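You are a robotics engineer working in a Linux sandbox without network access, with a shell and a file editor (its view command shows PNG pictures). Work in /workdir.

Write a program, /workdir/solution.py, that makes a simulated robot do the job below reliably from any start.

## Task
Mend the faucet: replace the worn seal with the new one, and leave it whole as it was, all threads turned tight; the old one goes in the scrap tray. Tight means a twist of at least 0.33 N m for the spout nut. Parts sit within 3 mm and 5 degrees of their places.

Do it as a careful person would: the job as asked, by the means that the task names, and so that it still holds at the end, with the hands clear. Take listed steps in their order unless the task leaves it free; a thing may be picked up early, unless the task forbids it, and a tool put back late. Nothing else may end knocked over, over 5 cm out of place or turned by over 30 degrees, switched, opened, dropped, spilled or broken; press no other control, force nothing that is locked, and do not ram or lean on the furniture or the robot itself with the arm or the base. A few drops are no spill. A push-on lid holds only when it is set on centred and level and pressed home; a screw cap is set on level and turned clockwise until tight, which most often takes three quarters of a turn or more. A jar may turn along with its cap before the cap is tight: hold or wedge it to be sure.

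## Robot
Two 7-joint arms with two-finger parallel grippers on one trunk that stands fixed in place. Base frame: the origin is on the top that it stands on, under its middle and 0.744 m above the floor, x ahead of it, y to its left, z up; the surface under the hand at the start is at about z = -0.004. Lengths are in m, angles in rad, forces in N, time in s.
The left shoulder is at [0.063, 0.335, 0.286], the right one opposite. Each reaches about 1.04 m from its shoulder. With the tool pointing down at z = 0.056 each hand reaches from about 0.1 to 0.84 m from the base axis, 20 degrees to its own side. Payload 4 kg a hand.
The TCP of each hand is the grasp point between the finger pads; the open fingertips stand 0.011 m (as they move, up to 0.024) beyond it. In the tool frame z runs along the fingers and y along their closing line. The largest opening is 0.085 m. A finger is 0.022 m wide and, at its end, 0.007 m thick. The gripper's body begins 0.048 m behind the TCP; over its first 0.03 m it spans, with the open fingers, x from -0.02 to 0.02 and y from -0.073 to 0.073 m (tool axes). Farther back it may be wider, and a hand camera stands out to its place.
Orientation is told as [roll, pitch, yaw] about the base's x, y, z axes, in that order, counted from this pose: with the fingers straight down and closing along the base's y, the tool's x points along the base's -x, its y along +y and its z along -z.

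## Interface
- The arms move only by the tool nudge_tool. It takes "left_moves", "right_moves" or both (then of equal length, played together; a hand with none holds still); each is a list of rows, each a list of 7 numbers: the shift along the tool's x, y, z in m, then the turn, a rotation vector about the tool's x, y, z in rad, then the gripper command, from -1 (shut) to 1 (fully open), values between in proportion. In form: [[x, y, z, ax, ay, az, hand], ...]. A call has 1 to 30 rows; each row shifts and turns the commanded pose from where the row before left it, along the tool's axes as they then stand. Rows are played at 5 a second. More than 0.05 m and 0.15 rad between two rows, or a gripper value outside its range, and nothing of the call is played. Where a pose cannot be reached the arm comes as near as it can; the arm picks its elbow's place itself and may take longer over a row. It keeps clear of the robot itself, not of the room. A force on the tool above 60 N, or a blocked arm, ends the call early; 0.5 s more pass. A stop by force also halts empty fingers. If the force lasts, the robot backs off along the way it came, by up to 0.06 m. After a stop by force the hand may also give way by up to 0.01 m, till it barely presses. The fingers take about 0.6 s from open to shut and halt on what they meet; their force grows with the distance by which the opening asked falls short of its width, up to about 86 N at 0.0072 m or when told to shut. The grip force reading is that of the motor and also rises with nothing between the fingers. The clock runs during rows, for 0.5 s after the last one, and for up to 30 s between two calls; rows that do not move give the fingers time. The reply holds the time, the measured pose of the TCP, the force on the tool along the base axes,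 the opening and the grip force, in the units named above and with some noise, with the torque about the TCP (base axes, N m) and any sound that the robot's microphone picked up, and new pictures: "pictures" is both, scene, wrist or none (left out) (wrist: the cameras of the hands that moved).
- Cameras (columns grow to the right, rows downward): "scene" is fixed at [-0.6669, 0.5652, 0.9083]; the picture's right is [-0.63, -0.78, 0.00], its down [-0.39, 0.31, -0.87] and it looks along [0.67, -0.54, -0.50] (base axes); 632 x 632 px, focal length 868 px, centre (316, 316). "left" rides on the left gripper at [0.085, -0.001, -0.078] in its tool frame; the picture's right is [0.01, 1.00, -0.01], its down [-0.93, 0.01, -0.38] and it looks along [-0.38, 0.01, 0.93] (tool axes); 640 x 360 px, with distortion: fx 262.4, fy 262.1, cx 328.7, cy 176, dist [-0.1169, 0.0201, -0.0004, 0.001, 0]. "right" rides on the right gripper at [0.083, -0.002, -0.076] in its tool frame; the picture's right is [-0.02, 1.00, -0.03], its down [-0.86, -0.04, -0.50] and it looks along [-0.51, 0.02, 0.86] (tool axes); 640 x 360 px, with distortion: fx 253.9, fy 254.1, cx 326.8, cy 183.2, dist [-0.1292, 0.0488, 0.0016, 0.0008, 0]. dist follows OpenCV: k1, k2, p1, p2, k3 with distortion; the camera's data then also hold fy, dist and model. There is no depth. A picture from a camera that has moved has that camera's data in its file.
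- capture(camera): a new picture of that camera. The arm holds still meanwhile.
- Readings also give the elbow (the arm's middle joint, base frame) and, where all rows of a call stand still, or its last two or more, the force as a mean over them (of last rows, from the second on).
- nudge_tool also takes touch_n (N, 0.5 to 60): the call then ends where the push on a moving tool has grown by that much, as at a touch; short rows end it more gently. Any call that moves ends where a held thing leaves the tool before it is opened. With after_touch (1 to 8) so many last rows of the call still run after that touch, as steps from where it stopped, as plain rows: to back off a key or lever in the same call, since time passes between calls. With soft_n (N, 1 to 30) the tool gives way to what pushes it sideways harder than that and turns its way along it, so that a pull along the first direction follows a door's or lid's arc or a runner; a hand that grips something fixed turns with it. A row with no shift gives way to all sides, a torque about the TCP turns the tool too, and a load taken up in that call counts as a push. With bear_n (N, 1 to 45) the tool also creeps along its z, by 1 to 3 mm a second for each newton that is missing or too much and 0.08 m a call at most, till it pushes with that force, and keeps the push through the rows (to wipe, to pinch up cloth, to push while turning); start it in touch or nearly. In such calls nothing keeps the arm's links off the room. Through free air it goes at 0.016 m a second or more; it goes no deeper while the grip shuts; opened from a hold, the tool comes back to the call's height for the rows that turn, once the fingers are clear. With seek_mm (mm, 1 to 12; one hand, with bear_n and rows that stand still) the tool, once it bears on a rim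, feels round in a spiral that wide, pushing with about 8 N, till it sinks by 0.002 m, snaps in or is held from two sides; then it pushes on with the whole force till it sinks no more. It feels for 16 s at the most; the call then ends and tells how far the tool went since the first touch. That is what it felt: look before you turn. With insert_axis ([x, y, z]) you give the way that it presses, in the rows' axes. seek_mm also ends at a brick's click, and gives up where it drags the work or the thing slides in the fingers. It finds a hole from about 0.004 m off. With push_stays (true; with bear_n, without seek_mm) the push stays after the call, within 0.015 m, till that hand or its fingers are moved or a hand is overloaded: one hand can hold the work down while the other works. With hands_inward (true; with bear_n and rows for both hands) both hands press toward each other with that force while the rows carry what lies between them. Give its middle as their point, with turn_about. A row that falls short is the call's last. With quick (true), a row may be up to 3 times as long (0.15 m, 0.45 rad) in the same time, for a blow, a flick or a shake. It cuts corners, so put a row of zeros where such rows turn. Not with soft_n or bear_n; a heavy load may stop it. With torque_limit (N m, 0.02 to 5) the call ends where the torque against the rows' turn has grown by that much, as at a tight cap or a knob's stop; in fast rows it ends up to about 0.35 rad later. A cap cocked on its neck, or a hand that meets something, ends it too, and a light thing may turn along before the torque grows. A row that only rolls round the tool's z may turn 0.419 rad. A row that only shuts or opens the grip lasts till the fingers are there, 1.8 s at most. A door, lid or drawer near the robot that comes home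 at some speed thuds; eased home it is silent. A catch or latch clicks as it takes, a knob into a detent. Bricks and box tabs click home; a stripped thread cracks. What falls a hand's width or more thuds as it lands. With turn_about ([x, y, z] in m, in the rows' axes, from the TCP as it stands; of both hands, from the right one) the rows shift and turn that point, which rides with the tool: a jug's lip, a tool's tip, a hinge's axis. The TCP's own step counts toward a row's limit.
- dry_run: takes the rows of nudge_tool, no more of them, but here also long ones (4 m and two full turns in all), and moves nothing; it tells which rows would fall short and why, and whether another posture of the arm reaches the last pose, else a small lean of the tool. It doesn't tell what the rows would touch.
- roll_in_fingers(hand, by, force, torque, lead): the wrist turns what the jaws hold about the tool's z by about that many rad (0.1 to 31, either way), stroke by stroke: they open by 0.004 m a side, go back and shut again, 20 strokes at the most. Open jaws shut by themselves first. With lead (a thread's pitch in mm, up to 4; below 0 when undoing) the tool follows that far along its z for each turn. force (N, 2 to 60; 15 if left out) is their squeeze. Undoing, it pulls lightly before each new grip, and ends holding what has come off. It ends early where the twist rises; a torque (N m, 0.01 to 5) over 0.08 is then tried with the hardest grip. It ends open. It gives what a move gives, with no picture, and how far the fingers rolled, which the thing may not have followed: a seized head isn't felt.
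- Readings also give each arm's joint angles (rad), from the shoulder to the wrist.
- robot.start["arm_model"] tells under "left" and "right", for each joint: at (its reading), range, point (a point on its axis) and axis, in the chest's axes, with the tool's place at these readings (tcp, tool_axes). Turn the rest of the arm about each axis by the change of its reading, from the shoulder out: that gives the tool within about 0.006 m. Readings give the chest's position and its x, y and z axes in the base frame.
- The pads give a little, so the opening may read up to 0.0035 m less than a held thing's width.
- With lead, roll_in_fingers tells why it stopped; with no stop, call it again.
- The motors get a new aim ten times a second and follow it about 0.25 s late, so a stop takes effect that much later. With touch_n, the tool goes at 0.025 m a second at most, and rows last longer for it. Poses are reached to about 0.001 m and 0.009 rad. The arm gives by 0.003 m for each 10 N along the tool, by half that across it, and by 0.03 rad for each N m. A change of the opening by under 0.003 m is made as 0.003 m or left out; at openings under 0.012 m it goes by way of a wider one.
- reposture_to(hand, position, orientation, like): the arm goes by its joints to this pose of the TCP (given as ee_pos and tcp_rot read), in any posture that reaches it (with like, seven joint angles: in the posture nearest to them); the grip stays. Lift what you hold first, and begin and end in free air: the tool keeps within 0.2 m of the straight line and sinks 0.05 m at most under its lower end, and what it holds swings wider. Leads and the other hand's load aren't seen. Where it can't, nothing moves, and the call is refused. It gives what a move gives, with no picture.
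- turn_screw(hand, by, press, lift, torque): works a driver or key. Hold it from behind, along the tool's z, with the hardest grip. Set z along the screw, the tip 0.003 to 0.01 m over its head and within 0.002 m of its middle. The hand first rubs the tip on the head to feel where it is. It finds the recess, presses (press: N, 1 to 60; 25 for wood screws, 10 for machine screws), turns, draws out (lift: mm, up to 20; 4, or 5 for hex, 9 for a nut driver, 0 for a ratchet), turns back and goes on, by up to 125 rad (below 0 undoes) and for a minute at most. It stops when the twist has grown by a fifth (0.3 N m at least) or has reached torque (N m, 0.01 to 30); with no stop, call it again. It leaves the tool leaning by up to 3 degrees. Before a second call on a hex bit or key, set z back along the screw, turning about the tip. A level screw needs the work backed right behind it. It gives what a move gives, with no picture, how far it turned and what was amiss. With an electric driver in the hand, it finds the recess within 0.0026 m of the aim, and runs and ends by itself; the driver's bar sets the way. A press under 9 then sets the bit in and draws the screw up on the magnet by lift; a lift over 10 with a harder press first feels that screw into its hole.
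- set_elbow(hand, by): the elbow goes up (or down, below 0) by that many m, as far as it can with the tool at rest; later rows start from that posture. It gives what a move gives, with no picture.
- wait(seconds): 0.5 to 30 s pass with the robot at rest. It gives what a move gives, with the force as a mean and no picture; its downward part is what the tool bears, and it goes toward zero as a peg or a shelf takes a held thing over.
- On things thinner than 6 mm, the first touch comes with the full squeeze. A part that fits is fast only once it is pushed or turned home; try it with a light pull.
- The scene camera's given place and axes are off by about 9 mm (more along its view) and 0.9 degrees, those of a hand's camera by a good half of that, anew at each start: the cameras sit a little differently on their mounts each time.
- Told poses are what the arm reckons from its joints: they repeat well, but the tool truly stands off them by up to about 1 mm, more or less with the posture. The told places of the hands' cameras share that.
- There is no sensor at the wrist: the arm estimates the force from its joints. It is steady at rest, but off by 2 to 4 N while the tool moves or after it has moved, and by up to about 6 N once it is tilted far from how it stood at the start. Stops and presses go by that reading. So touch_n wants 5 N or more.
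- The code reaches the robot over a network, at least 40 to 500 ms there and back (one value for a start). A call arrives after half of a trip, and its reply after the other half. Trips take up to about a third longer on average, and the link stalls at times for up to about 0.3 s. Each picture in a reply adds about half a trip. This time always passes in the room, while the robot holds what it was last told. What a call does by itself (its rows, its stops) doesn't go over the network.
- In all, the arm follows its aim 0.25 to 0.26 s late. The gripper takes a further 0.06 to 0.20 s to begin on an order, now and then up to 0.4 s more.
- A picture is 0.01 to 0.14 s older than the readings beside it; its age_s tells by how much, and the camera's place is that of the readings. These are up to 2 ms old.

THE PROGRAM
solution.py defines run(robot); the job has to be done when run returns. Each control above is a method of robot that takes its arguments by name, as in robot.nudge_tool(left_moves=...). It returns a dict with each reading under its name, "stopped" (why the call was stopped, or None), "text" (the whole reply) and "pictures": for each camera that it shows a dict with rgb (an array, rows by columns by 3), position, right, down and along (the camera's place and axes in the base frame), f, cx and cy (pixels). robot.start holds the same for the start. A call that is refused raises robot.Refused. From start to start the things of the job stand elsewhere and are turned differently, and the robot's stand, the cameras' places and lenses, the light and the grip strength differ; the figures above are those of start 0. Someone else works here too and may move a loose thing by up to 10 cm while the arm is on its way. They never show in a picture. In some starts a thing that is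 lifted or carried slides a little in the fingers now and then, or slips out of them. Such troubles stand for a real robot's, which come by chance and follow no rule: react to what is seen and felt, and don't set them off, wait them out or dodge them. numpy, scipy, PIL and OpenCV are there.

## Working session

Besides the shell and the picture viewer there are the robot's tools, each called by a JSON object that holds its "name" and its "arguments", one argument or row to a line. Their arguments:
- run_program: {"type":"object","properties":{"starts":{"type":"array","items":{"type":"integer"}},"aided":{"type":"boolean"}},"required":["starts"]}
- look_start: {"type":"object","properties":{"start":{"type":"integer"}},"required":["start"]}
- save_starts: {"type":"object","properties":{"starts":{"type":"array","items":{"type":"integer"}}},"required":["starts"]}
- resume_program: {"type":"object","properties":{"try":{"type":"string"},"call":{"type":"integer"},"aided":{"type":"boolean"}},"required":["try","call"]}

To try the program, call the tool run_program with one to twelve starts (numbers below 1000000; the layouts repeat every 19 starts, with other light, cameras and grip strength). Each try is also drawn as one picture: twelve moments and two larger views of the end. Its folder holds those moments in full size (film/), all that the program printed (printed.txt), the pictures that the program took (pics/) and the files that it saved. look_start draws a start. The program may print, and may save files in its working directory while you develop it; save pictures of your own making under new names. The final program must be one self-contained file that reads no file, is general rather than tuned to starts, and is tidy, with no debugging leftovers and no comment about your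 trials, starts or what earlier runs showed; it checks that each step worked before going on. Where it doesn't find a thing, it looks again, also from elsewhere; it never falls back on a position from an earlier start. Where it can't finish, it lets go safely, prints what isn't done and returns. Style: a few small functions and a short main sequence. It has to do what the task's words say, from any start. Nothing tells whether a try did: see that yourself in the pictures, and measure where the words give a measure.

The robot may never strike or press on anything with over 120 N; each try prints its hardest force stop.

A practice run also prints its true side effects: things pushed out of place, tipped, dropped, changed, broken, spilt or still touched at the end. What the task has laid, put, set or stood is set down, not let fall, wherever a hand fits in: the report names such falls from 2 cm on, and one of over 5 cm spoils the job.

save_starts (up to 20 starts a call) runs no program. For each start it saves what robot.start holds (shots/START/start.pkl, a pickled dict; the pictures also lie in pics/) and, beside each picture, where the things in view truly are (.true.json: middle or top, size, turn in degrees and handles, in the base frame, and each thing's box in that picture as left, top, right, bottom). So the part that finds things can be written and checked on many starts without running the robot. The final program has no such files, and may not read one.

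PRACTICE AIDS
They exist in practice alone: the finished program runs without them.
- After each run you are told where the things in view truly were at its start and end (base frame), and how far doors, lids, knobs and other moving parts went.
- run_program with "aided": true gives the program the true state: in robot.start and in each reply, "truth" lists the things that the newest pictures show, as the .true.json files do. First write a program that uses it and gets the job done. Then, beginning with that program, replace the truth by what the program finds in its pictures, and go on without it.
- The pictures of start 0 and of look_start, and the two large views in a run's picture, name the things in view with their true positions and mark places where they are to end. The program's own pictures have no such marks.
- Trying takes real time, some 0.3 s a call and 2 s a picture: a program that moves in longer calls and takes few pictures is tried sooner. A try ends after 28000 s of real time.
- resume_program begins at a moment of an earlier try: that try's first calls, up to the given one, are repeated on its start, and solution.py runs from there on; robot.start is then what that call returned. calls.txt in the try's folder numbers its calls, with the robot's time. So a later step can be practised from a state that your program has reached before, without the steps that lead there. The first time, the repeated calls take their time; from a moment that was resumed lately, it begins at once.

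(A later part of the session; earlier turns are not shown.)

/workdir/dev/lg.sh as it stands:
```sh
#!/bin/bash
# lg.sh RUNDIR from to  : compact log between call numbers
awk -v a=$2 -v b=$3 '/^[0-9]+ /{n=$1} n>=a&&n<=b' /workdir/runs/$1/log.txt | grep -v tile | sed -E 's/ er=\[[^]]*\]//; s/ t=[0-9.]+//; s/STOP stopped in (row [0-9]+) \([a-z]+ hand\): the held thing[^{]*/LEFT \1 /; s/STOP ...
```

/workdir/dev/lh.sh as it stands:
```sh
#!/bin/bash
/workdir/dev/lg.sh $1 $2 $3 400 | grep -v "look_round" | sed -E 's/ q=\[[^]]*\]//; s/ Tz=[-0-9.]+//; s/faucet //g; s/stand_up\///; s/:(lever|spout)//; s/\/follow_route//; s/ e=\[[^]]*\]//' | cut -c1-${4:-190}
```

{"name": "run_program", "arguments": {
  "starts": [171,175,176,177,179,180,183,185,186,187,188,189],
  "aided": true
}}

```text
start 171: the program ran to its end; ended at 1153 s after 439 calls; force stops 0; side effects: none; picture: runs/039_start171/film.png
truly, at the start (base frame, m): new seal middle [0.112, -0.19, 0.001], turned 76.0 degrees; spout middle [0.378, 0.083, 0.109], turned 85.0 degrees; slip ring middle [0.371, 0.01, 0.13], turned -80.0 degrees; spout nut middle [0.371, 0.01, 0.142], turned -80.0 degrees; trim dome middle [0.371, 0.01, 0.159], turned -80.0 degrees; faucet lever middle [0.404, 0.015, 0.191], turned -80.0 degrees; worn seal middle [0.371, 0.01, 0.065], turned -80.0 degrees; scrap tray top [0.465, -0.177, -0.001], turned -86.0 degrees; leaflet middle [0.67, -0.024, 0.135], turned -77.0 degrees; scrap tray middle [0.465, -0.177, 0.008], turned -86.0 degrees
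truly, at the end (base frame, m): new seal middle [0.371, 0.01, 0.065], turned 166.0 degrees; spout middle [0.376, 0.083, 0.109], turned 85.0 degrees; slip ring middle [0.37, 0.009, 0.13], turned -77.0 degrees; spout nut middle [0.371, 0.01, 0.142], turned 139.0 degrees; trim dome middle [0.371, 0.01, 0.159], turned 95.0 degrees; faucet lever middle [0.404, 0.016, 0.191], turned -80.0 degrees; worn seal middle [0.464, -0.175, 0.004], turned 108.0 degrees; scrap tray top [0.465, -0.177, -0.001], turned -86.0 degrees; book winter cooking middle [0.632, -0.457, 0.096], turned -100.0 degrees; white diamond tile middle [0.368, 0.465, 0.002], turned -70.0 degrees
t=1152.4 lever 1/0d dome 0 nut 0 ring 1 spout 2/0d seal 0

start 175: the program ran to its end; ended at 1026 s after 441 calls; force stops 0; side effects: none; picture: runs/039_start175/film.png
truly, at the start (base frame, m): spout middle [0.294, -0.101, 0.097], turned 66.0 degrees; slip ring middle [0.266, -0.163, 0.117], turned -99.0 degrees; spout nut middle [0.266, -0.163, 0.128], turned -99.0 degrees; trim dome middle [0.266, -0.163, 0.144], turned -99.0 degrees; faucet lever middle [0.297, -0.168, 0.174], turned -99.0 degrees; worn seal middle [0.266, -0.163, 0.057], turned -99.0 degrees; scrap tray top [0.264, -0.306, -0.004], turned 88.0 degrees; leaflet middle [0.521, -0.244, 0.118], turned -105.0 degrees; can of iced tea middle [0.452, 0.103, 0.047], turned -59.0 degrees; jar of oregano middle [0.579, 0.088, 0.04], turned 76.0 degrees; yellow triangle tile middle [0.278, 0.157, -0.002], turned 118.0 degrees; scrap tray middle [0.264, -0.306, 0.004], turned 88.0 degrees
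truly, at the end (base frame, m): new seal middle [0.266, -0.164, 0.057], turned -177.0 degrees; spout middle [0.294, -0.101, 0.097], turned 65.0 degrees; slip ring middle [0.265, -0.163, 0.117], turned -130.0 degrees; spout nut middle [0.266, -0.163, 0.128], turned 71.0 degrees; trim dome middle [0.266, -0.163, 0.144], turned -100.0 degrees; faucet lever middle [0.296, -0.169, 0.174], turned -101.0 degrees; worn seal middle [0.266, -0.304, 0.0], turned 129.0 degrees; scrap tray top [0.264, -0.306, -0.004], turned 88.0 degrees
t=1026.1 lever 1/-2d dome 0 nut 0 ring 1 spout 0/-1d seal 1

start 176: the program ran to its end; ended at 965 s after 463 calls; force stops 0; side effects: none; picture: runs/039_start176/film.png
truly, at the start (base frame, m): new seal middle [0.063, -0.13, -0.004], turned -92.0 degrees; spout middle [0.325, 0.176, 0.098], turned 85.0 degrees; slip ring middle [0.319, 0.106, 0.12], turned -79.0 degrees; spout nut middle [0.319, 0.106, 0.132], turned 52.0 degrees; trim dome middle [0.319, 0.106, 0.147], turned -80.0 degrees; faucet lever middle [0.35, 0.112, 0.177], turned -80.0 degrees; worn seal middle [0.319, 0.106, 0.058], turned -80.0 degrees; scrap tray top [0.356, -0.032, -0.005], turned 12.0 degrees; can of iced tea middle [0.29, -0.221, 0.047], turned -24.0 degrees; scrap tray middle [0.356, -0.032, 0.004], turned 12.0 degrees; leaflet middle [0.573, 0.051, 0.124], turned -79.0 degrees
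truly, at the end (base frame, m): new seal middle [0.319, 0.106, 0.057], turned 77.0 degrees; spout middle [0.324, 0.176, 0.099], turned 85.0 degrees; slip ring middle [0.318, 0.105, 0.119], turned 175.0 degrees; spout nut middle [0.319, 0.106, 0.13], turned -5.0 degrees; trim dome middle [0.319, 0.106, 0.147], turned -79.0 degrees; faucet lever middle [0.35, 0.111, 0.177], turned -81.0 degrees; worn seal middle [0.356, -0.034, 0.0], turned 22.0 degrees; scrap tray top [0.356, -0.032, -0.005], turned 12.0 degrees; box of waffle mix middle [0.469, 0.441, 0.087], turned -123.0 degrees
[227] astray slip ring: the slip ring is not in the fingers
t=965.3 lever 1/-1d dome 0 nut 2 ring 2 spout 1/0d seal 1

start 177: the program ran to its end; ended at 1010 s after 486 calls; force stops 0; side effects: none; picture: runs/039_start177/film.png
truly, at the start (base frame, m): new seal middle [0.2, -0.573, -0.003], turned -34.0 degrees; spout middle [0.323, -0.047, 0.104], turned 67.0 degrees; slip ring middle [0.294, -0.115, 0.128], turned -98.0 degrees; spout nut middle [0.294, -0.115, 0.14], turned -43.0 degrees; trim dome middle [0.294, -0.115, 0.156], turned -98.0 degrees; faucet lever middle [0.327, -0.12, 0.188], turned -98.0 degrees; worn seal middle [0.293, -0.116, 0.062], turned -98.0 degrees; scrap tray top [0.156, -0.144, -0.004], turned -105.0 degrees; leaflet middle [0.526, -0.219, 0.129], turned -90.0 degrees; joist hanger middle [0.576, 0.211, 0.042], turned 156.0 degrees; jar of oregano middle [0.26, -0.422, 0.041], turned 47.0 degrees
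truly, at the end (base frame, m): new seal middle [0.294, -0.116, 0.062], turned 75.0 degrees; spout middle [0.324, -0.049, 0.106], turned 65.0 degrees; slip ring middle [0.293, -0.116, 0.127], turned -102.0 degrees; spout nut middle [0.294, -0.115, 0.138], turned -14.0 degrees; trim dome middle [0.294, -0.115, 0.156], turned -48.0 degrees; faucet lever middle [0.327, -0.119, 0.188], turned -97.0 degrees; worn seal middle [0.153, -0.146, 0.001], turned 179.0 degrees; scrap tray top [0.156, -0.144, -0.004], turned -105.0 degrees; jar of oregano middle [0.26, -0.422, 0.041], turned 47.0 degrees
[416] astray faucet lever: stopped in row 3 (right hand): the held thing left the tool;
fallen 0.36 0 err [-0 5 -1] 27
t=1010.2 lever 1/1d dome 0 nut 2 ring 2 spout 3/-2d seal 1

start 179: the program ran to its end; ended at 1256 s after 601 calls; force stops 0; side effects: none; picture: runs/039_start179/film.png
truly, at the start (base frame, m): new seal middle [0.284, -0.299, -0.003], turned -140.0 degrees; spout middle [0.343, 0.127, 0.103], turned 89.0 degrees; slip ring middle [0.341, 0.055, 0.125], turned -76.0 degrees; spout nut middle [0.341, 0.054, 0.136], turned 128.0 degrees; trim dome middle [0.341, 0.054, 0.153], turned -76.0 degrees; faucet lever middle [0.373, 0.062, 0.184], turned -76.0 degrees; worn seal middle [0.341, 0.055, 0.061], turned -76.0 degrees; scrap tray top [0.474, -0.117, -0.004], turned -82.0 degrees; leaflet middle [0.635, -0.023, 0.12], turned -78.0 degrees; scrap tray middle [0.474, -0.117, 0.005], turned -82.0 degrees
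truly, at the end (base frame, m): new seal middle [0.341, 0.054, 0.061], turned -170.0 degrees; spout middle [0.341, 0.127, 0.103], turned 90.0 degrees; slip ring middle [0.341, 0.054, 0.124], turned -80.0 degrees; spout nut middle [0.341, 0.054, 0.135], turned -172.0 degrees; trim dome middle [0.341, 0.054, 0.153], turned -74.0 degrees; faucet lever middle [0.374, 0.061, 0.184], turned -78.0 degrees; worn seal middle [0.475, -0.117, 0.001], turned 153.0 degrees; scrap tray top [0.474, -0.117, -0.004], turned -82.0 degrees
[82] astray trim dome: the trim dome is not in the fingers
[430] astray faucet lever: the lever sits askew
[465] astray faucet lever: the lever sits askew
[498] astray faucet lever: the lever sits askew
[531] astray faucet lever: the lever sits askew
[564] astray faucet lever: the lever sits askew
t=1256.4 lever 1/-2d dome 0 nut 1 ring 1 spout 2/1d seal 1

start 180: the program ran to its end; ended at 1191 s after 503 calls; force stops 0; side effects: none; picture: runs/039_start180/film.png
truly, at the start (base frame, m): new seal middle [0.073, -0.154, 0.003], turned 67.0 degrees; spout middle [0.295, 0.218, 0.106], turned 74.0 degrees; slip ring middle [0.275, 0.15, 0.127], turned -91.0 degrees; spout nut middle [0.275, 0.149, 0.139], turned 76.0 degrees; trim dome middle [0.275, 0.149, 0.155], turned -91.0 degrees; faucet lever middle [0.307, 0.149, 0.185], turned -91.0 degrees; worn seal middle [0.275, 0.149, 0.065], turned -91.0 degrees; scrap tray top [0.297, 0.02, 0.002], turned -2.0 degrees; leaflet middle [0.533, 0.074, 0.134], turned -90.0 degrees; jar of oregano middle [0.42, -0.237, 0.046], turned -41.0 degrees; book winter cooking middle [0.414, 0.434, 0.098], turned -4.0 degrees; scrap tray middle [0.297, 0.02, 0.011], turned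 -2.0 degrees; laundry detergent middle [0.572, -0.324, 0.141], turned -68.0 degrees
truly, at the end (base frame, m): new seal middle [0.274, 0.15, 0.065], turned -129.0 degrees; spout middle [0.295, 0.216, 0.107], turned 73.0 degrees; slip ring middle [0.274, 0.149, 0.127], turned 5.0 degrees; spout nut middle [0.275, 0.149, 0.138], turned -115.0 degrees; trim dome middle [0.275, 0.149, 0.155], turned 119.0 degrees; faucet lever middle [0.307, 0.149, 0.185], turned -90.0 degrees; worn seal middle [0.296, 0.024, 0.007], turned -14.0 degrees; scrap tray top [0.297, 0.021, 0.002], turned -2.0 degrees; book winter cooking middle [0.414, 0.434, 0.098], turned -4.0 degrees; laundry detergent middle [0.572, -0.324, 0.141], turned -68.0 degrees
[259] astray slip ring: the slip ring is not in the fingers
[432] astray faucet lever: stopped in row 3 (left hand): the held thing left the tool; 
fallen 0.39 0 err [1 -4 -1] 27
t=1190.6 lever 0/1d dome 0 nut 1 ring 1 spout 2/-1d seal 1

start 183: the program ran to its end; ended at 1019 s after 418 calls; force stops 0; side effects: none; picture: runs/039_start183/film.png
truly, at the start (base frame, m): new seal middle [0.232, -0.209, -0.003], turned -138.0 degrees; spout middle [0.282, 0.29, 0.098], turned 89.0 degrees; slip ring middle [0.28, 0.221, 0.118], turned -76.0 degrees; spout nut middle [0.28, 0.221, 0.128], turned -76.0 degrees; trim dome middle [0.28, 0.221, 0.145], turned -76.0 degrees; faucet lever middle [0.31, 0.228, 0.175], turned -76.0 degrees; worn seal middle [0.28, 0.221, 0.057], turned -76.0 degrees; scrap tray top [0.418, 0.056, -0.004], turned -85.0 degrees; tall mug middle [0.432, -0.27, 0.062], turned 131.0 degrees
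truly, at the end (base frame, m): new seal middle [0.28, 0.222, 0.057], turned 92.0 degrees; spout middle [0.28, 0.29, 0.098], turned 89.0 degrees; slip ring middle [0.28, 0.221, 0.118], turned -74.0 degrees; spout nut middle [0.28, 0.221, 0.128], turned 157.0 degrees; trim dome middle [0.28, 0.221, 0.145], turned -78.0 degrees; faucet lever middle [0.31, 0.229, 0.175], turned -75.0 degrees; worn seal middle [0.417, 0.057, 0.001], turned 155.0 degrees; scrap tray top [0.418, 0.056, -0.004], turned -85.0 degrees; tall mug middle [0.432, -0.27, 0.062], turned 131.0 degrees
t=1019.2 lever 1/1d dome 0 nut 0 ring 0 spout 2/0d seal 1

start 185: the program ran to its end; ended at 919 s after 423 calls; force stops 0; side effects: none; picture: runs/039_start185/film.png
truly, at the start (base frame, m): new seal middle [0.34, -0.105, 0.002], turned 166.0 degrees; spout middle [0.311, 0.21, 0.111], turned 70.0 degrees; slip ring middle [0.285, 0.14, 0.132], turned -95.0 degrees; spout nut middle [0.285, 0.14, 0.144], turned -95.0 degrees; trim dome middle [0.285, 0.14, 0.162], turned -95.0 degrees; faucet lever middle [0.318, 0.137, 0.193], turned -95.0 degrees; worn seal middle [0.285, 0.14, 0.067], turned -95.0 degrees; scrap tray top [0.12, 0.103, 0.001], turned -17.0 degrees; leaflet middle [0.535, -0.113, 0.122], turned -91.0 degrees; cream cleanser middle [0.31, -0.358, 0.105], turned -160.0 degrees
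truly, at the end (base frame, m): new seal middle [0.285, 0.14, 0.067], turned 1.0 degrees; spout middle [0.308, 0.21, 0.111], turned 71.0 degrees; slip ring middle [0.284, 0.139, 0.132], turned -95.0 degrees; spout nut middle [0.285, 0.14, 0.144], turned 4.0 degrees; trim dome middle [0.285, 0.14, 0.162], turned -96.0 degrees; faucet lever middle [0.318, 0.137, 0.193], turned -96.0 degrees; worn seal middle [0.118, 0.106, 0.006], turned -140.0 degrees; scrap tray top [0.119, 0.104, 0.001], turned -17.0 degrees; cream cleanser middle [0.31, -0.358, 0.105], turned -160.0 degrees; tall mug middle [0.517, 0.387, 0.067], turned 172.0 degrees
t=919.3 lever 0/-1d dome 0 nut 0 ring 1 spout 3/1d seal 0

start 186: the program ran to its end; ended at 1562 s after 633 calls; force stops 0; side effects: none; picture: runs/039_start186/film.png
truly, at the start (base frame, m): new seal middle [0.185, -0.253, 0.002], turned 132.0 degrees; spout middle [0.325, -0.075, 0.11], turned 75.0 degrees; slip ring middle [0.306, -0.147, 0.131], turned -90.0 degrees; spout nut middle [0.306, -0.147, 0.143], turned -90.0 degrees; trim dome middle [0.306, -0.147, 0.161], turned -90.0 degrees; faucet lever middle [0.34, -0.147, 0.192], turned -90.0 degrees; worn seal middle [0.306, -0.147, 0.066], turned -90.0 degrees; scrap tray top [0.375, -0.365, 0.001], turned -82.0 degrees; can of peach halves middle [0.353, -0.577, 0.052], turned -53.0 degrees; leaflet middle [0.579, -0.256, 0.12], turned -92.0 degrees; scrap tray middle [0.375, -0.365, 0.009], turned -82.0 degrees
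truly, at the end (base frame, m): new seal middle [0.307, -0.147, 0.066], turned 121.0 degrees; spout middle [0.325, -0.076, 0.11], turned 74.0 degrees; slip ring middle [0.306, -0.148, 0.131], turned -87.0 degrees; spout nut middle [0.306, -0.147, 0.143], turned 143.0 degrees; trim dome middle [0.306, -0.147, 0.161], turned -137.0 degrees; faucet lever middle [0.34, -0.148, 0.192], turned -92.0 degrees; worn seal middle [0.375, -0.363, 0.006], turned 140.0 degrees; scrap tray top [0.375, -0.365, 0.001], turned -82.0 degrees; can of peach halves middle [0.353, -0.577, 0.052], turned -53.0 degrees
[66] astray faucet lever: stopped in row 3 (right hand): the held thing left the tool;
fallen 0.50 180 err [5 -4 0] 169
fallen 0.57 180 err [3 -4 0] 169
[122] astray faucet lever: stopped in row 22 (right hand): the held thing left the tool
fallen 0.58 180 err [4 -1 0] 169
fallen 0.59 180 err [0 -1 0] 169
[522] astray faucet lever: stopped in row 5 (right hand): the held thing left the tool;
fallen 0.54 180 err [2 -2 0] 169
fallen 0.56 180 err [1 -4 0] 169
[554] astray faucet lever: stopped in row 5 (right hand): the held thing left the tool;
fallen 0.52 180 err [4 3 0] 169
fallen 0.56 180 err [2 -1 0] 169
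t=1561.6 lever 1/-2d dome 0 nut 0 ring 1 spout 1/-1d seal 1

start 187: the program ran to its end; ended at 1044 s after 443 calls; force stops 0; side effects: none; picture: runs/039_start187/film.png
truly, at the start (base frame, m): new seal middle [0.683, 0.169, 0.005], turned 17.0 degrees; spout middle [0.588, -0.082, 0.112], turned -19.0 degrees; slip ring middle [0.519, -0.059, 0.133], turned 176.0 degrees; spout nut middle [0.519, -0.059, 0.144], turned 176.0 degrees; trim dome middle [0.519, -0.059, 0.161], turned 176.0 degrees; faucet lever middle [0.517, -0.092, 0.193], turned 176.0 degrees; worn seal middle [0.519, -0.059, 0.068], turned 176.0 degrees; scrap tray top [0.301, -0.136, 0.004], turned 173.0 degrees; laundry detergent middle [0.368, 0.079, 0.143], turned -55.0 degrees; leaflet middle [0.403, -0.334, 0.125], turned 173.0 degrees; scrap tray middle [0.301, -0.136, 0.013], turned 173.0 degrees
truly, at the end (base frame, m): new seal middle [0.52, -0.059, 0.068], turned -74.0 degrees; spout middle [0.589, -0.08, 0.112], turned -18.0 degrees; slip ring middle [0.519, -0.058, 0.133], turned 179.0 degrees; spout nut middle [0.519, -0.059, 0.144], turned 95.0 degrees; trim dome middle [0.519, -0.059, 0.161], turned 135.0 degrees; faucet lever middle [0.517, -0.092, 0.193], turned 175.0 degrees; worn seal middle [0.296, -0.141, 0.009], turned 179.0 degrees; scrap tray top [0.301, -0.136, 0.004], turned 173.0 degrees; leaflet middle [0.403, -0.334, 0.125], turned 173.0 degrees
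t=1044.2 lever 0/-1d dome 0 nut 0 ring 1 spout 2/1d seal 1

start 188: the program ran to its end; ended at 1018 s after 463 calls; force stops 1, the hardest at 90 N; side effects: none; picture: runs/039_start188/film.png
truly, at the start (base frame, m): new seal middle [0.142, 0.001, -0.003], turned 43.0 degrees; spout middle [0.35, 0.198, 0.098], turned 73.0 degrees; slip ring middle [0.329, 0.133, 0.119], turned -92.0 degrees; spout nut middle [0.329, 0.132, 0.13], turned 85.0 degrees; trim dome middle [0.329, 0.132, 0.146], turned -92.0 degrees; faucet lever middle [0.361, 0.131, 0.175], turned -92.0 degrees; worn seal middle [0.329, 0.132, 0.058], turned -92.0 degrees; scrap tray top [0.397, -0.105, -0.003], turned -83.0 degrees; leaflet middle [0.589, -0.105, 0.134], turned -90.0 degrees; scrap tray middle [0.397, -0.105, 0.006], turned -83.0 degrees
truly, at the end (base frame, m): new seal middle [0.329, 0.133, 0.058], turned 12.0 degrees; spout middle [0.358, 0.195, 0.099], turned 65.0 degrees; slip ring middle [0.328, 0.132, 0.118], turned -45.0 degrees; spout nut middle [0.329, 0.132, 0.129], turned -7.0 degrees; trim dome middle [0.329, 0.132, 0.146], turned 107.0 degrees; faucet lever middle [0.575, 0.455, 0.003], turned -69.0 degrees; worn seal middle [0.398, -0.106, 0.002], turned 131.0 degrees; scrap tray top [0.397, -0.105, -0.003], turned -83.0 degrees; box of waffle mix middle [0.308, -0.384, 0.088], turned 115.0 degrees
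[148] astray slip ring: stopped in row 13 (right hand): the held thing left the tool
[434] astray faucet lever: stopped in row 16 (left hand): the held thing left the tool;
fallen 0.26 0 err [-216 -274 -1] 27
fallen 0.29 0 err [-207 -263 -1] 27
The faucet is not mended: stopped in row 3 (left hand): the force on the tool passed its limit at 90 N (the readings are from after the stop); the commanded pose is now the measured one. Parts that are off it: worn seal, faucet lever.
t=1017.6 lever 425/23d dome 0 nut 1 ring 2 spout 9/-8d seal 1

start 189: the program ran to its end; ended at 1095 s after 458 calls; force stops 0; side effects: none; picture: runs/039_start189/film.png
truly, at the start (base frame, m): new seal middle [0.187, 0.139, -0.003], turned -95.0 degrees; spout middle [0.309, 0.07, 0.097], turned 60.0 degrees; slip ring middle [0.275, 0.01, 0.119], turned -105.0 degrees; spout nut middle [0.275, 0.01, 0.13], turned -142.0 degrees; trim dome middle [0.275, 0.01, 0.145], turned -105.0 degrees; faucet lever middle [0.305, 0.002, 0.175], turned -105.0 degrees; worn seal middle [0.275, 0.01, 0.057], turned -105.0 degrees; scrap tray top [0.226, -0.131, -0.004], turned 74.0 degrees; leaflet middle [0.447, -0.148, 0.118], turned -102.0 degrees; scrap tray middle [0.226, -0.131, 0.005], turned 74.0 degrees
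truly, at the end (base frame, m): new seal middle [0.275, 0.01, 0.057], turned -133.0 degrees; spout middle [0.308, 0.07, 0.098], turned 60.0 degrees; slip ring middle [0.274, 0.009, 0.118], turned -109.0 degrees; spout nut middle [0.275, 0.01, 0.129], turned -140.0 degrees; trim dome middle [0.275, 0.01, 0.145], turned -105.0 degrees; faucet lever middle [0.305, 0.002, 0.175], turned -103.0 degrees; worn seal middle [0.226, -0.128, 0.001], turned 61.0 degrees; scrap tray top [0.226, -0.131, -0.004], turned 74.0 degrees; cream cleanser middle [0.218, -0.436, 0.1], turned -128.0 degrees; can of peach halves middle [0.397, -0.493, 0.047], turned -63.0 degrees
t=1094.8 lever 0/2d dome 0 nut 1 ring 2 spout 1/0d seal 0
```

```bash
cd /workdir && dev/lh.sh 039_start188 425 463 260; echo =====177; dev/lh.sh 039_start177 408 418 230; echo ====180; dev/lh.sh 039_start180 426 433 230
```

```text
425 pick_up/jaws l p=[328.9 131.5 240.3] a=[0 -0 0] F=[0 0 -0] g=84.7/85 ff=0
 roomiest [510 212 23] [90 27 -0] margin 0.048 ease 0.53
426 pick_up/hover/descend/travel l p=[509.3 212 83.0] a=[90 27 -0] F=[1 1 2] g=84.7/85 ff=0
427 pick_up/look pic 39
 sighted True lever [510.5 199 -7.6] 90 err [-0.5 -0.5]
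428 pick_up/travel l p=[510.7 211.3 62.9] a=[90 27 0] F=[0 -1 3] g=84.7/85 ff=0.1
429 pick_up/straddle/jaws l p=[510.7 211.3 62.9] a=[90 27 0] F=[0 -1 3] g=50.0/49.7 ff=0
430 pick_up/straddle/line l p=[510.6 210.9 53.5] a=[90 27 0] F=[0 1 2] g=50.0/49.7 ff=0
431 pick_up/straddle/sink l p=[510.5 210.6 23.3] a=[90 27 0] F=[1 2 2] g=50.0/49.7 ff=0.1
432 pick_up/grip/jaws l p=[510.5 210.6 23.3] a=[90 27 0] F=[1 2 2] g=29.6/7.8 ff=44.3
433 pick_up/line l p=[510.5 211.5 63.4] a=[90 27 0] F=[1 0 0] g=29.6/7.8 ff=43.4 * lever [511 237 43] yaw 0 tilt 26 in l [-32 -0.5 6.6]
434 fit_lever/press_on/put_on/lower_onto/over_faucet/travel l p=[439.2 221 369.8] a=[46 -0 -0] F=[1 2 1] g=7.0/7.8 ff=0.1 LEFT row 16 {'heard': 'thud, thud'} * lever [566 434 34] yaw -29 tilt 15
 ASTRAY lever stopped in row 16 (left hand): the held thing left the tool; the commanded pose is now the measured one
435 recover/recover/let_go/jaws l p=[439.3 221 370.2] a=[46 -0 -0] F=[1 1 1] g=47.4/47.7 ff=0.1 * lever [575 455 3] yaw -69 tilt 27
436 recover/recover/let_go/line l p=[439.4 220.9 380.2] a=[46 -0 -0] F=[-0 0 -0] g=47.4/47.7 ff=0.1
 fallen 0.26 [369 212 -8] 252 0 err [-216 -274 -1] 27
 searched lever [369 212 -8] true [575 455 3]
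 fallen 0.29 [378 222 -8] 252 0 err [-207 -263 -1] 27
455 jaws l p=[401.2 138 370.0] a=[105 0 -0] F=[0 0 0] g=52.5/51.7 ff=0.1
 roomiest [380 229 20] [-108 -35 0] margin 0.015 ease 0.36
456 hover/descend/travel l p=[381.8 233.7 90.6] a=[-108 -34 1] F=[-2 9 33] g=52.5/51.7 ff=0.5 * spout [358 195 98] yaw 65 tilt 0 in l [-40.8 -10.8 18.3] * slip ring [329 132 118] yaw -45 tilt 180
457 hover/descend/travel l p=[382 233.7 90.6] a=[-108 -34 1] F=[-2 9 32] g=52.5/51.7 ff=0.1 * spout [358 195 99] yaw 65 tilt 0 in l [-41.5 -11 17.3]
458 straddle/jaws l p=[382 233.6 90.7] a=[-108 -34 1] F=[-3 9 33] g=49.2/49.7 ff=0.1
459 straddle/line l p=[382.7 233.6 90.4] a=[-108 -32 2] F=[-1 -0 8] g=49.2/49.7 ff=0 STOP stopped in row 3 (left hand): the force on the tool passed its limit at 90 N (the readings are from after the stop); the commanded pose is now the mea {'stops so far': '1
460 give_up/jaws l p=[382.6 233.4 90.7] a=[-108 -32 2] F=[1 -0 1] g=61.1/61.2 ff=0 {'stops so far': '1, the hardest at 90 N'}
461 give_up/park/travel l p=[366.5 487.3 444.2] a=[-90 9 -1] F=[-0 -0 0] g=61.1/61.2 ff=0 {'stops so far': '1, the hardest at 90 N'}
462 give_up/jaws r p=[360.3 -480.1 450.1] a=[90 10 -0] F=[0 0 2] g=69.2/69.3 ff=0 {'stops so far': '1, the hardest at 90 N'}
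463 give_up/park/travel r p=[360.7 -480.5 450.2] a=[90 10 -0] F=[-0 -1 2] g=69.2/69.3 ff=0 {'stops so far': '1, the hardest at 90 N'}
state {'foot': array([ 0.329, 0.132, -0.008]), 'scale': np.float64(0.9360760317023593), 'yaws': {'lever': np.float64(6.239552075879728), 'spout': np.float64(1.2697270308258748), 'trim dome': np.float64(0.0), 'spout nut': np.float64(1.7763395139024594), 'slip r

=====177

408 pick_up/hover/descend/travel r p=[369.3 100.6 369.9] a=[157 -0 0] F=[1 0 -1] g=84.8/85 ff=0.1
409 pick_up/hover/descend/travel r p=[447.5 102.6 82.5] a=[100 27 0] F=[-1 -2 -0] g=84.8/85 ff=0.1
410 pick_up/look pic 34
 sighted True lever [451.1 89.5 -7.6] 100.5 err [-0 -0.2]
411 pick_up/travel r p=[448.5 101.4 62.2] a=[100 27 0] F=[-2 -1 1] g=84.8/85 ff=0
412 pick_up/straddle/jaws r p=[448.7 101.4 62.5] a=[100 27 0] F=[-2 -1 1] g=52.1/51.7 ff=0
413 pick_up/straddle/line r p=[449.1 102 52.9] a=[100 27 0] F=[0 0 2] g=52.1/51.7 ff=0
414 pick_up/straddle/sink r p=[448.9 101.4 23.3] a=[100 27 0] F=[-2 -0 0] g=52.1/51.7 ff=0.1
415 pick_up/grip/jaws r p=[448.9 101.5 23.6] a=[100 27 0] F=[-2 -1 2] g=31.5/14 ff=59.9
416 pick_up/line r p=[449.1 101.3 63.5] a=[100 27 0] F=[-1 -0 -1] g=14.1/14 ff=0 LEFT row 3 * lever [441 136 3] yaw 10 tilt 27
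 ASTRAY lever stopped in row 3 (right hand): the held thing left the tool; the commanded pose is now the measured one
417 recover/recover/let_go/jaws r p=[449.2 101.3 63.5] a=[100 27 0] F=[-1 -0 -0] g=50.0/49.7 ff=0.1
418 recover/recover/let_go/line r p=[449.1 101 73.9] a=[100 27 0] F=[-1 -2 -2] g=50.0/49.7 ff=0

====180

426 pick_up/look pic 39
 sighted True lever [312.1 -109.5 -2.3] 249.5 err [-0 0.4]
427 pick_up/travel l p=[307.5 -120.8 68.4] a=[-110 27 -0] F=[-0 -2 4] g=85.1/85 ff=0.1
428 pick_up/straddle/jaws l p=[307.5 -120.8 68.4] a=[-110 27 -0] F=[-0 -2 4] g=51.1/50.5 ff=0
429 pick_up/straddle/line l p=[308.3 -121.2 58.2] a=[-110 27 -0] F=[1 -2 4] g=51.1/50.5 ff=0.2
430 pick_up/straddle/sink l p=[308.1 -120.5 28.5] a=[-110 27 -0] F=[1 -1 4] g=51.1/50.5 ff=0.1
431 pick_up/grip/jaws l p=[308.3 -120.5 28.8] a=[-110 27 0] F=[2 -0 4] g=30.4/15.5 ff=63.6 * lever [299 -145 8] yaw 158 tilt 26 in l [-32.8 -0.3 6.6]
432 pick_up/line l p=[307.8 -120.8 68.6] a=[-110 27 0] F=[2 -1 4] g=15.1/15.5 ff=0.1 LEFT row 3 * lever [298 -145 8] yaw 159 tilt 27 in l [-50.8 -1.1 42.2]
 ASTRAY lever stopped in row 3 (left hand): the held thing left the tool; the commanded pose is now the measured one
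433 recover/recover/let_go/jaws l p=[307.9 -120.7 68.6] a=[-110 27 0] F=[1 -1 4] g=48.1/48.5 ff=0
```

```bash
cd /workdir && for r in "58 68" "116 123" "516 523" "548 555"; do dev/lh.sh 039_start186 $r 230; done
```

```text
58 pull_off/straddle/line r p=[306.3 -147.2 228.5] a=[0 -0 -0] F=[0 -1 -0] g=49.9/49.9 ff=0
59 pull_off/straddle/sink r p=[306.5 -146.9 198.4] a=[0 -0 -0] F=[-0 -1 0] g=49.9/49.9 ff=0
60 pull_off/grip/jaws r p=[306.5 -147.1 198.7] a=[0 -0 -0] F=[-1 -2 1] g=31.6/16.9 ff=72.6
61 pull_off/lift_off/line r p=[306.6 -146.8 223.0] a=[0 -0 0] F=[1 -1 -2] g=31.6/16.9 ff=72.4 {'heard': 'pop'} * lever [340 -146 217] yaw -90 tilt 0 in r [-33.4 0.7 6.1]
62 pull_off/lift_off/line r p=[306.4 -146.9 229.0] a=[0 -0 -0] F=[1 -2 -2] g=31.6/16.9 ff=72.6 * lever [340 -147 223] yaw -90 tilt 0 in r [-33.6 -0.2 6.1]
63 pull_off/lift_off/line r p=[306.3 -146.8 228.8] a=[0 0 -0] F=[1 -2 -2] g=31.6/16.9 ff=73 * lever [340 -147 222] yaw -90 tilt 0 in r [-33.7 -0.3 6.8]
64 pull_off/lift_off/grip/jaws r p=[306.3 -146.8 228.8] a=[0 -0 -0] F=[1 -2 -2] g=31.6/16.9 ff=72.7
 roomiest [450 52 27] [90 27 -0] margin 0.036 ease 0.26
65 lay_aside/descend/travel r p=[400.7 65.2 369.3] a=[156 -0 0] F=[0 -2 -2] g=31.6/16.9 ff=73.2 * lever [370 80 361] yaw 65 tilt 3 in r [-34 -0.8 8.4]
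66 lay_aside/descend/travel r p=[406 91.6 370.0] a=[133 -0 0] F=[-1 -2 -1] g=16.8/16.9 ff=0.1 LEFT row 3 {'heard': 'thud, thud'} * lever [462 16 23] yaw 45 tilt 63
 ASTRAY lever stopped in row 3 (right hand): the held thing left the tool; the commanded pose is now the measured one
67 recover/recover/let_go/jaws r p=[406 91.6 369.8] a=[133 -0 0] F=[-1 -2 -1] g=49.9/49.9 ff=0.1 * lever [430 -2 8] yaw -143 tilt 169
68 recover/recover/let_go/line r p=[406.1 92.1 379.8] a=[133 -0 0] F=[-1 -2 -1] g=49.9/49.9 ff=0


116 pick_up/travel r p=[519.2 69.1 65.7] a=[99 27 -0] F=[-1 -1 -1] g=85.0/85 ff=0
117 pick_up/straddle/jaws r p=[519.4 69 66.0] a=[99 27 -0] F=[-1 -1 -1] g=52.3/51.9 ff=0
118 pick_up/straddle/line r p=[519.3 69.3 56.4] a=[99 27 -0] F=[-0 -2 0] g=52.3/51.9 ff=0.1
119 pick_up/straddle/sink r p=[519.4 69.1 26.1] a=[99 27 -0] F=[1 -1 -1] g=52.3/51.9 ff=0.1
120 pick_up/grip/jaws r p=[519.4 69.1 26.6] a=[99 27 -0] F=[1 -1 -1] g=31.6/16.9 ff=73.2 * lever [515 96 7] yaw 9 tilt 26 in r [-33.2 -0 5.1]
121 pick_up/line r p=[519.2 68.7 66.9] a=[99 27 -0] F=[-1 -1 -0] g=31.6/16.9 ff=72.8 * lever [515 96 47] yaw 9 tilt 27 in r [-33.7 -0.3 5.1]
 roomiest [450 52 27] [90 27 -0] margin 0.036 ease 0.26
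122 lay_aside/descend/travel r p=[447.4 58.8 88.4] a=[90 25 0] F=[1 -1 -0] g=17.2/16.9 ff=0.1 LEFT row 22 * lever [351 34 9] yaw -93 tilt 169
 ASTRAY lever stopped in row 22 (right hand): the held thing left the tool; the commanded pose is now the measured one
123 recover/recover/let_go/jaws r p=[447.2 58.5 88.8] a=[90 25 0] F=[0 -0 -0] g=50.3/49.9 ff=0.1 * lever [351 36 8] yaw -93 tilt 169


516 pick_up/travel r p=[450 52.4 66.1] a=[89 27 0] F=[-0 -1 -1] g=84.6/85 ff=0
517 pick_up/straddle/jaws r p=[450 52.5 66.2] a=[89 27 0] F=[-0 -1 -1] g=51.9/51.9 ff=0.1
518 pick_up/straddle/line r p=[450.4 52.2 56.6] a=[89 27 0] F=[-0 0 -1] g=51.9/51.9 ff=0
519 pick_up/straddle/sink r p=[450.4 52.7 26.4] a=[89 27 0] F=[-0 -0 -1] g=51.9/51.9 ff=0.2
520 pick_up/grip/jaws r p=[450.2 52.5 26.5] a=[89 27 0] F=[-1 -1 -0] g=31.6/16.9 ff=71.8 * lever [450 80 7] yaw 0 tilt 26 in r [-33.3 0.7 4.9]
521 pick_up/line r p=[449.6 52.4 66.4] a=[89 27 0] F=[0 -1 -0] g=31.6/16.9 ff=72.5 * lever [450 80 47] yaw 0 tilt 26 in r [-33.4 0.1 4.8]
522 fit_lever/press_on/put_on/lower_onto/over_faucet/travel r p=[432.3 95 218.1] a=[89 13 0] F=[0 -1 -0] g=16.8/16.9 ff=0.2 LEFT row 5 * lever [498 147 9] yaw -171 tilt 170
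 ASTRAY lever stopped in row 5 (right hand): the held thing left the tool; the commanded pose is now the measured one
523 recover/recover/let_go/jaws r p=[432.2 95.1 218.0] a=[89 13 0] F=[-0 -0 -1] g=49.9/49.9 ff=0 * lever [497 148 8] yaw -172 tilt 169


548 hover/descend/travel r p=[504.1 108.8 82.2] a=[100 -0 0] F=[0 -1 0] g=52.6/51.7 ff=0.1
549 straddle/jaws r p=[504.1 108.8 82.2] a=[100 -0 0] F=[0 -1 0] g=52.6/51.9 ff=0
550 straddle/line r p=[505 109.4 52.3] a=[100 -0 0] F=[1 -1 -0] g=52.6/51.9 ff=0
551 straddle/sink r p=[504.2 109.2 21.9] a=[100 -0 0] F=[-0 -2 1] g=52.6/51.9 ff=0
552 grip/jaws r p=[504.2 109.2 22.0] a=[100 -0 0] F=[-0 -2 2] g=31.6/16.9 ff=73 * lever [498 148 8] yaw -171 tilt 169 in r [-39.3 -0.6 14.1]
553 line r p=[504.9 109 62.0] a=[100 0 0] F=[1 -1 -0] g=31.6/16.9 ff=72.6 * lever [498 149 48] yaw -171 tilt 169 in r [-40.6 -0.2 14.0]
554 hand_over/park/travel r p=[489.8 94.7 244.4] a=[100 -0 0] F=[-0 -1 -1] g=16.8/16.9 ff=0.1 LEFT row 5 {'heard': 'thud'} * lever [559 59 10] yaw -47 tilt 167
 ASTRAY lever stopped in row 5 (right hand): the held thing left the tool; the commanded pose is now the measured one
555 recover/recover/let_go/jaws r p=[490 94.7 244.7] a=[100 -0 0] F=[-1 -1 -1] g=49.9/49.9 ff=0.1 * lever [558 56 8] yaw -47 tilt 169
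```

```bash
cd /workdir && python3 - <<'E'
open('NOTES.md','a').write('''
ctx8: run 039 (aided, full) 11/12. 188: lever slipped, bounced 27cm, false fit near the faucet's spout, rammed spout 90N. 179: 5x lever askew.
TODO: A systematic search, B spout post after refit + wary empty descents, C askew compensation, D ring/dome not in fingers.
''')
E
grep -n "faucet lever \[\|ASTRAY\|sighted.*lever" runs/039_start179/log.txt | tail -62 | awk '{$1="";print}' | sed 's/faucet lever//' | cut -c1-90 | uniq | head -50; dev/lh.sh 039_start179 400 414 220
```

```text
 *  [373 62 184] yaw -76.0 tilt 0
 *  [373 62 208] yaw -76.0 tilt 0 in l [-31.9 0.1 7.0]
 *  [373 62 213] yaw -76.0 tilt 0 in l [-32.2 -0.3 7.4]
 *  [193 -189 327] yaw 110.0 tilt 3 in l [-31.9 0.3 6.7]
 *  [316 -142 37] yaw 110.0 tilt 27 in l [-31.3 0.2 6.8]
 *  [316 -143 3] yaw 110.0 tilt 27 in l [-32.0 0.1 6.6]
 *  [316 -143 3] yaw 110.0 tilt 26 in l [-31.8 0.4 6.7]
 ASTRAY trim dome the trim dome is not in the fingers
 sighted True  [351.0 -129.4 -7.6] 200.5 err [-0.9 0.2]
 *  [316 -143 43] yaw 110.0 tilt 26 in l [-32.1 0.6 6.0]
 *  [360 42 364] yaw -52.0 tilt 1 in l [-32.6 0.3 6.1]
 *  [372 62 243] yaw -76.0 tilt 1 in l [-32.3 -0.1 6.5]
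 *  [373 62 209] yaw -76.0 tilt 1 in l [-32.5 -0.0 6.5]
 *  [373 62 185] yaw -76.0 tilt 1 in l [-32.2 -0.2 6.7]
 *  [375 62 183] yaw -78.0 tilt 6 in l [-34.1 -0.6 8.7]
 *  [374 60 184] yaw -80.0 tilt 0 in l [-33.5 -1.3 27.0]
 ASTRAY  the lever sits askew
 *  [374 60 208] yaw -80.0 tilt 0 in l [-32.8 -0.4 6.8]
 *  [374 60 213] yaw -80.0 tilt 0 in l [-33.2 -0.6 7.8]
 *  [373 62 242] yaw -77.0 tilt 0 in l [-33.2 -0.5 7.8]
 *  [374 62 208] yaw -77.0 tilt 0 in l [-33.2 -0.3 7.2]
 *  [374 62 196] yaw -77.0 tilt 0 in l [-33.2 -0.3 7.7]
 *  [374 61 184] yaw -78.0 tilt 1 in l [-33.7 -1.7 9.0]
 *  [375 62 182] yaw -78.0 tilt 6 in l [-34.8 -1.1 10.9]
 *  [374 60 184] yaw -80.0 tilt 0 in l [-33.6 -2.9 27.4]
 ASTRAY  the lever sits askew
 *  [374 60 208] yaw -80.0 tilt 0 in l [-33.6 -0.3 7.0]
 *  [374 60 213] yaw -80.0 tilt 0 in l [-33.5 -0.4 6.9]
 *  [373 62 242] yaw -77.0 tilt 0 in l [-33.0 0.1 7.6]
 *  [374 62 208] yaw -77.0 tilt 0 in l [-33.3 -0.2 7.3]
 *  [374 62 185] yaw -77.0 tilt 0 in l [-33.6 -0.2 7.2]
 *  [375 61 183] yaw -79.0 tilt 6 in l [-34.4 -1.4 9.2]
 *  [374 60 184] yaw -80.0 tilt 0 in l [-32.9 -1.6 27.2]
 ASTRAY  the lever sits askew
 *  [373 60 208] yaw -80.0 tilt 0 in l [-32.2 0.1 7.2]
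 *  [373 59 213] yaw -80.0 tilt 0 in l [-32.0 -0.8 7.7]
 *  [373 61 242] yaw -77.0 tilt 0 in l [-32.5 -0.7 7.3]
 *  [373 62 208] yaw -77.0 tilt 0 in l [-33.3 -0.2 7.2]
 *  [373 62 185] yaw -77.0 tilt 0 in l [-32.4 -0.0 7.4]
 *  [375 62 182] yaw -78.0 tilt 6 in l [-34.4 -0.5 10.3]
 *  [374 61 184] yaw -79.0 tilt 0 in l [-33.9 -0.6 27.1]
 ASTRAY  the lever sits askew
 *  [373 60 208] yaw -79.0 tilt 0 in l [-32.7 -0.5 7.9]
 *  [374 60 213] yaw -79.0 tilt 0 in l [-33.1 -0.9 7.3]
 *  [373 61 242] yaw -77.0 tilt 0 in l [-32.6 -0.6 8.0]
 *  [373 61 208] yaw -77.0 tilt 0 in l [-33.0 -0.8 7.4]
 *  [373 61 185] yaw -77.0 tilt 0 in l [-32.2 -0.8 7.5]
 *  [375 61 183] yaw -79.0 tilt 6 in l [-34.2 -1.3 9.4]
 *  [374 61 184] yaw -79.0 tilt 0 in l [-33.5 -0.8 27.2]
 ASTRAY  the lever sits askew

400 pick_up/hover/descend/travel l p=[338.2 -134.2 82.9] a=[-160 27 0] F=[2 1 -2] g=85.2/85 ff=0
401 pick_up/look pic 34
 sighted True lever [351 -129.4 -7.6] 200.5 err [-0.9 0.2]
402 pick_up/travel l p=[339.3 -133.9 63.2] a=[-160 27 0] F=[2 -0 -3] g=85.2/85 ff=0
403 pick_up/straddle/jaws l p=[340.3 -134 63.2] a=[-160 27 0] F=[2 0 -3] g=51.2/51.2 ff=0.1
404 pick_up/straddle/line l p=[339.7 -133.3 53.3] a=[-160 27 0] F=[3 -1 -3] g=51.2/51.2 ff=0
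405 pick_up/straddle/sink l p=[339.9 -133.6 22.6] a=[-160 27 0] F=[1 -2 -3] g=51.2/51.2 ff=0
406 pick_up/grip/jaws l p=[339.7 -133.7 23.1] a=[-160 27 0] F=[2 -2 -4] g=30.7/9.3 ff=43.6
407 pick_up/line l p=[340 -133.3 63.0] a=[-159 27 0] F=[2 -0 -4] g=30.7/9.3 ff=43.9 * lever [316 -143 43] yaw 110 tilt 26 in l [-32.1 0.6 6.0]
408 fit_lever/press_on/put_on/lower_onto/over_faucet/travel l p=[334.6 21.6 370.0] a=[38 -0 0] F=[-0 -0 -1] g=30.7/9.3 ff=44.2 * lever [360 42 364] yaw -52 tilt 1 in l [-32.6 0.3 6.1]
409 fit_lever/press_on/put_on/lower_onto/over_faucet/travel l p=[340.7 54.2 249.6] a=[14 0 0] F=[0 -1 -2] g=30.7/9.3 ff=44 * lever [372 62 243] yaw -76 tilt 1 in l [-32.3 -0.1 6.5]
410 fit_lever/press_on/put_on/lower_onto/line l p=[341.5 54.1 215.6] a=[14 0 0] F=[3 -1 -3] g=30.7/9.3 ff=43.8 * lever [373 62 209] yaw -76 tilt 1 in l [-32.5 -0 6.5]
411 fit_lever/press_on/put_on/lower_onto/sink l p=[341.7 54.3 191.8] a=[14 0 0] F=[-1 -0 1] g=30.7/9.3 ff=43.6 TOUCH * lever [373 62 185] yaw -76 tilt 1 in l [-32.2 -0.2 6.7]
412 fit_lever/press_on/put_on/let_go/jaws l p=[341.8 54.3 191.8] a=[14 0 0] F=[-1 -1 -0] g=43.2/43.2 ff=0.2 * lever [375 62 183] yaw -78 tilt 6 in l [-34.1 -0.6 8.7]
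413 fit_lever/press_on/put_on/let_go/line l p=[341.5 54.5 236.7] a=[14 0 0] F=[-1 -0 -2] g=43.2/43.2 ff=0
414 fit_lever/press_on/jaws l p=[341.4 54.4 236.6] a=[14 0 0] F=[-0 -0 -2] g=8.4/9.2 ff=0
```

```bash
cd /workdir && dev/lh.sh 039_start176 220 229 200; dev/lh.sh 039_start180 253 260 200; dev/lh.sh 039_start179 77 83 200
```

```text
220 pick_up/jaws:ring r p=[359.2 -480 449.6] a=[90 10 -0] F=[-1 -1 1] g=85.2/85 ff=0.1
 roomiest [560 -290 15] [110 0 0] margin 0.045 ease 0.52
221 pick_up/hover/descend/travel:ring r p=[559.2 -290 74.1] a=[110 -0 0] F=[-2 -0 0] g=85.2/85 ff=0.1
222 pick_up/look:ring pic 31
 sighted True slip ring [559.5 -290.5 -8.7] 0 err [0.5 0.5]
223 pick_up/travel:ring r p=[559.1 -290.6 54.9] a=[110 -0 0] F=[-0 -0 1] g=85.2/85 ff=0 * slip ring [611 -305 -4] yaw 70 tilt 0
224 pick_up/straddle/jaws:ring r p=[559.2 -290.7 54.9] a=[110 -0 0] F=[-0 -0 1] g=69.9/70 ff=0
225 pick_up/straddle/line:ring r p=[559.2 -290.3 45.0] a=[110 -0 0] F=[-1 -1 -0] g=69.9/70 ff=0
226 pick_up/straddle/sink:ring r p=[559.9 -290.2 15.7] a=[110 -0 -0] F=[-2 -1 4] g=70.5/70 ff=1 * slip ring [612 -305 -4] yaw 70 tilt 0 in r [31.6 -43.8 20.0]
227 pick_up/grip/jaws:ring r p=[564.1 -289.7 21.6] a=[110 0 -1] F=[-0 2 12] g=41.2/40.3 ff=1.7 * slip ring [604 -308 -4] yaw 70 tilt 0 in r [30.7 -30.7 26.4]
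 ASTRAY slip ring the slip ring is not in the fingers
228 recover/recover/let_go/jaws:ring r p=[564.3 -289.6 21.7] a=[110 0 -1] F=[-2 0 2] g=68.4/68 ff=0.1 * slip ring [603 -309 -4] yaw 70 tilt 0 in r [31.3 -29.1 26.6]
229 recover/recover/let_go/line:ring r p=[559.6 -290.2 25.0] a=[110 0 0] F=[1 -1 1] g=68.4/68 ff=0.1


253 pick_up/hover/descend/travel:ring r p=[381.2 -158.4 82.3] a=[-30 -0 0] F=[-1 0 2] g=85.1/85 ff=0
254 pick_up/look:ring pic 31
 sighted True slip ring [379.5 -159 -2.3] 0 err [0.5 -0.0]
255 pick_up/travel:ring r p=[380.2 -158.1 61.8] a=[-30 -0 0] F=[-0 -1 1] g=85.1/85 ff=0.1 * slip ring [357 -92 3] yaw -42 tilt 0
256 pick_up/straddle/jaws:ring r p=[380.2 -158.1 61.9] a=[-30 -0 0] F=[-0 -1 1] g=70.4/70.4 ff=0 * slip ring [350 -71 3] yaw -41 tilt 0
257 pick_up/straddle/line:ring r p=[379.8 -157.8 52.2] a=[-30 -0 0] F=[-1 0 2] g=70.4/70.4 ff=0
258 pick_up/straddle/sink:ring r p=[380.2 -158.5 21.5] a=[-30 -0 0] F=[-1 0 2] g=70.4/70.4 ff=0
259 pick_up/grip/jaws:ring r p=[380.3 -158.4 21.5] a=[-30 -0 0] F=[-1 0 2] g=43.2/42.9 ff=0.1
 ASTRAY slip ring the slip ring is not in the fingers
260 recover/recover/let_go/jaws:ring r p=[380.3 -158.4 21.5] a=[-30 -0 0] F=[-1 0 2] g=68.4/68.4 ff=0.1


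77 pull_off/straddle/sink:dome l p=[340.9 53.6 167.8] a=[0 -0 0] F=[1 0 -1] g=67.2/66.7 ff=0
78 pull_off/grip/jaws:dome l p=[341.1 54.6 168.5] a=[0 -0 1] F=[2 3 -1] g=47.3/26.8 ff=43.3
79 pull_off/lift_off/line:dome l p=[340.9 53.4 191.9] a=[0 -0 0] F=[-0 -2 -2] g=27.1/26.8 ff=0.8 LEFT row 6 {'heard': 'pop'} * trim dome [341 56 157] yaw -75 tilt 10 in l [-0 2.6 34.9]
80 pull_off/lift_off/line:dome l p=[341 53.8 218.3] a=[0 -0 0] F=[-0 -1 -3] g=27.1/26.8 ff=0 * trim dome [341 55 154] yaw -74 tilt 0 in l [0.1 1.1 64.3]
81 pull_off/lift_off/line:dome l p=[340.9 53.7 217.9] a=[0 0 0] F=[-0 -1 -3] g=27.1/26.8 ff=0.1
82 pull_off/lift_off/grip/jaws:dome l p=[340.9 53.7 217.9] a=[0 0 0] F=[-0 -1 -3] g=27.1/26.8 ff=0
 ASTRAY trim dome the trim dome is not in the fingers
83 recover/recover/let_go/jaws:dome l p=[340.9 54.3 217.5] a=[0 0 0] F=[-0 -2 -2] g=67.2/66.7 ff=0
```

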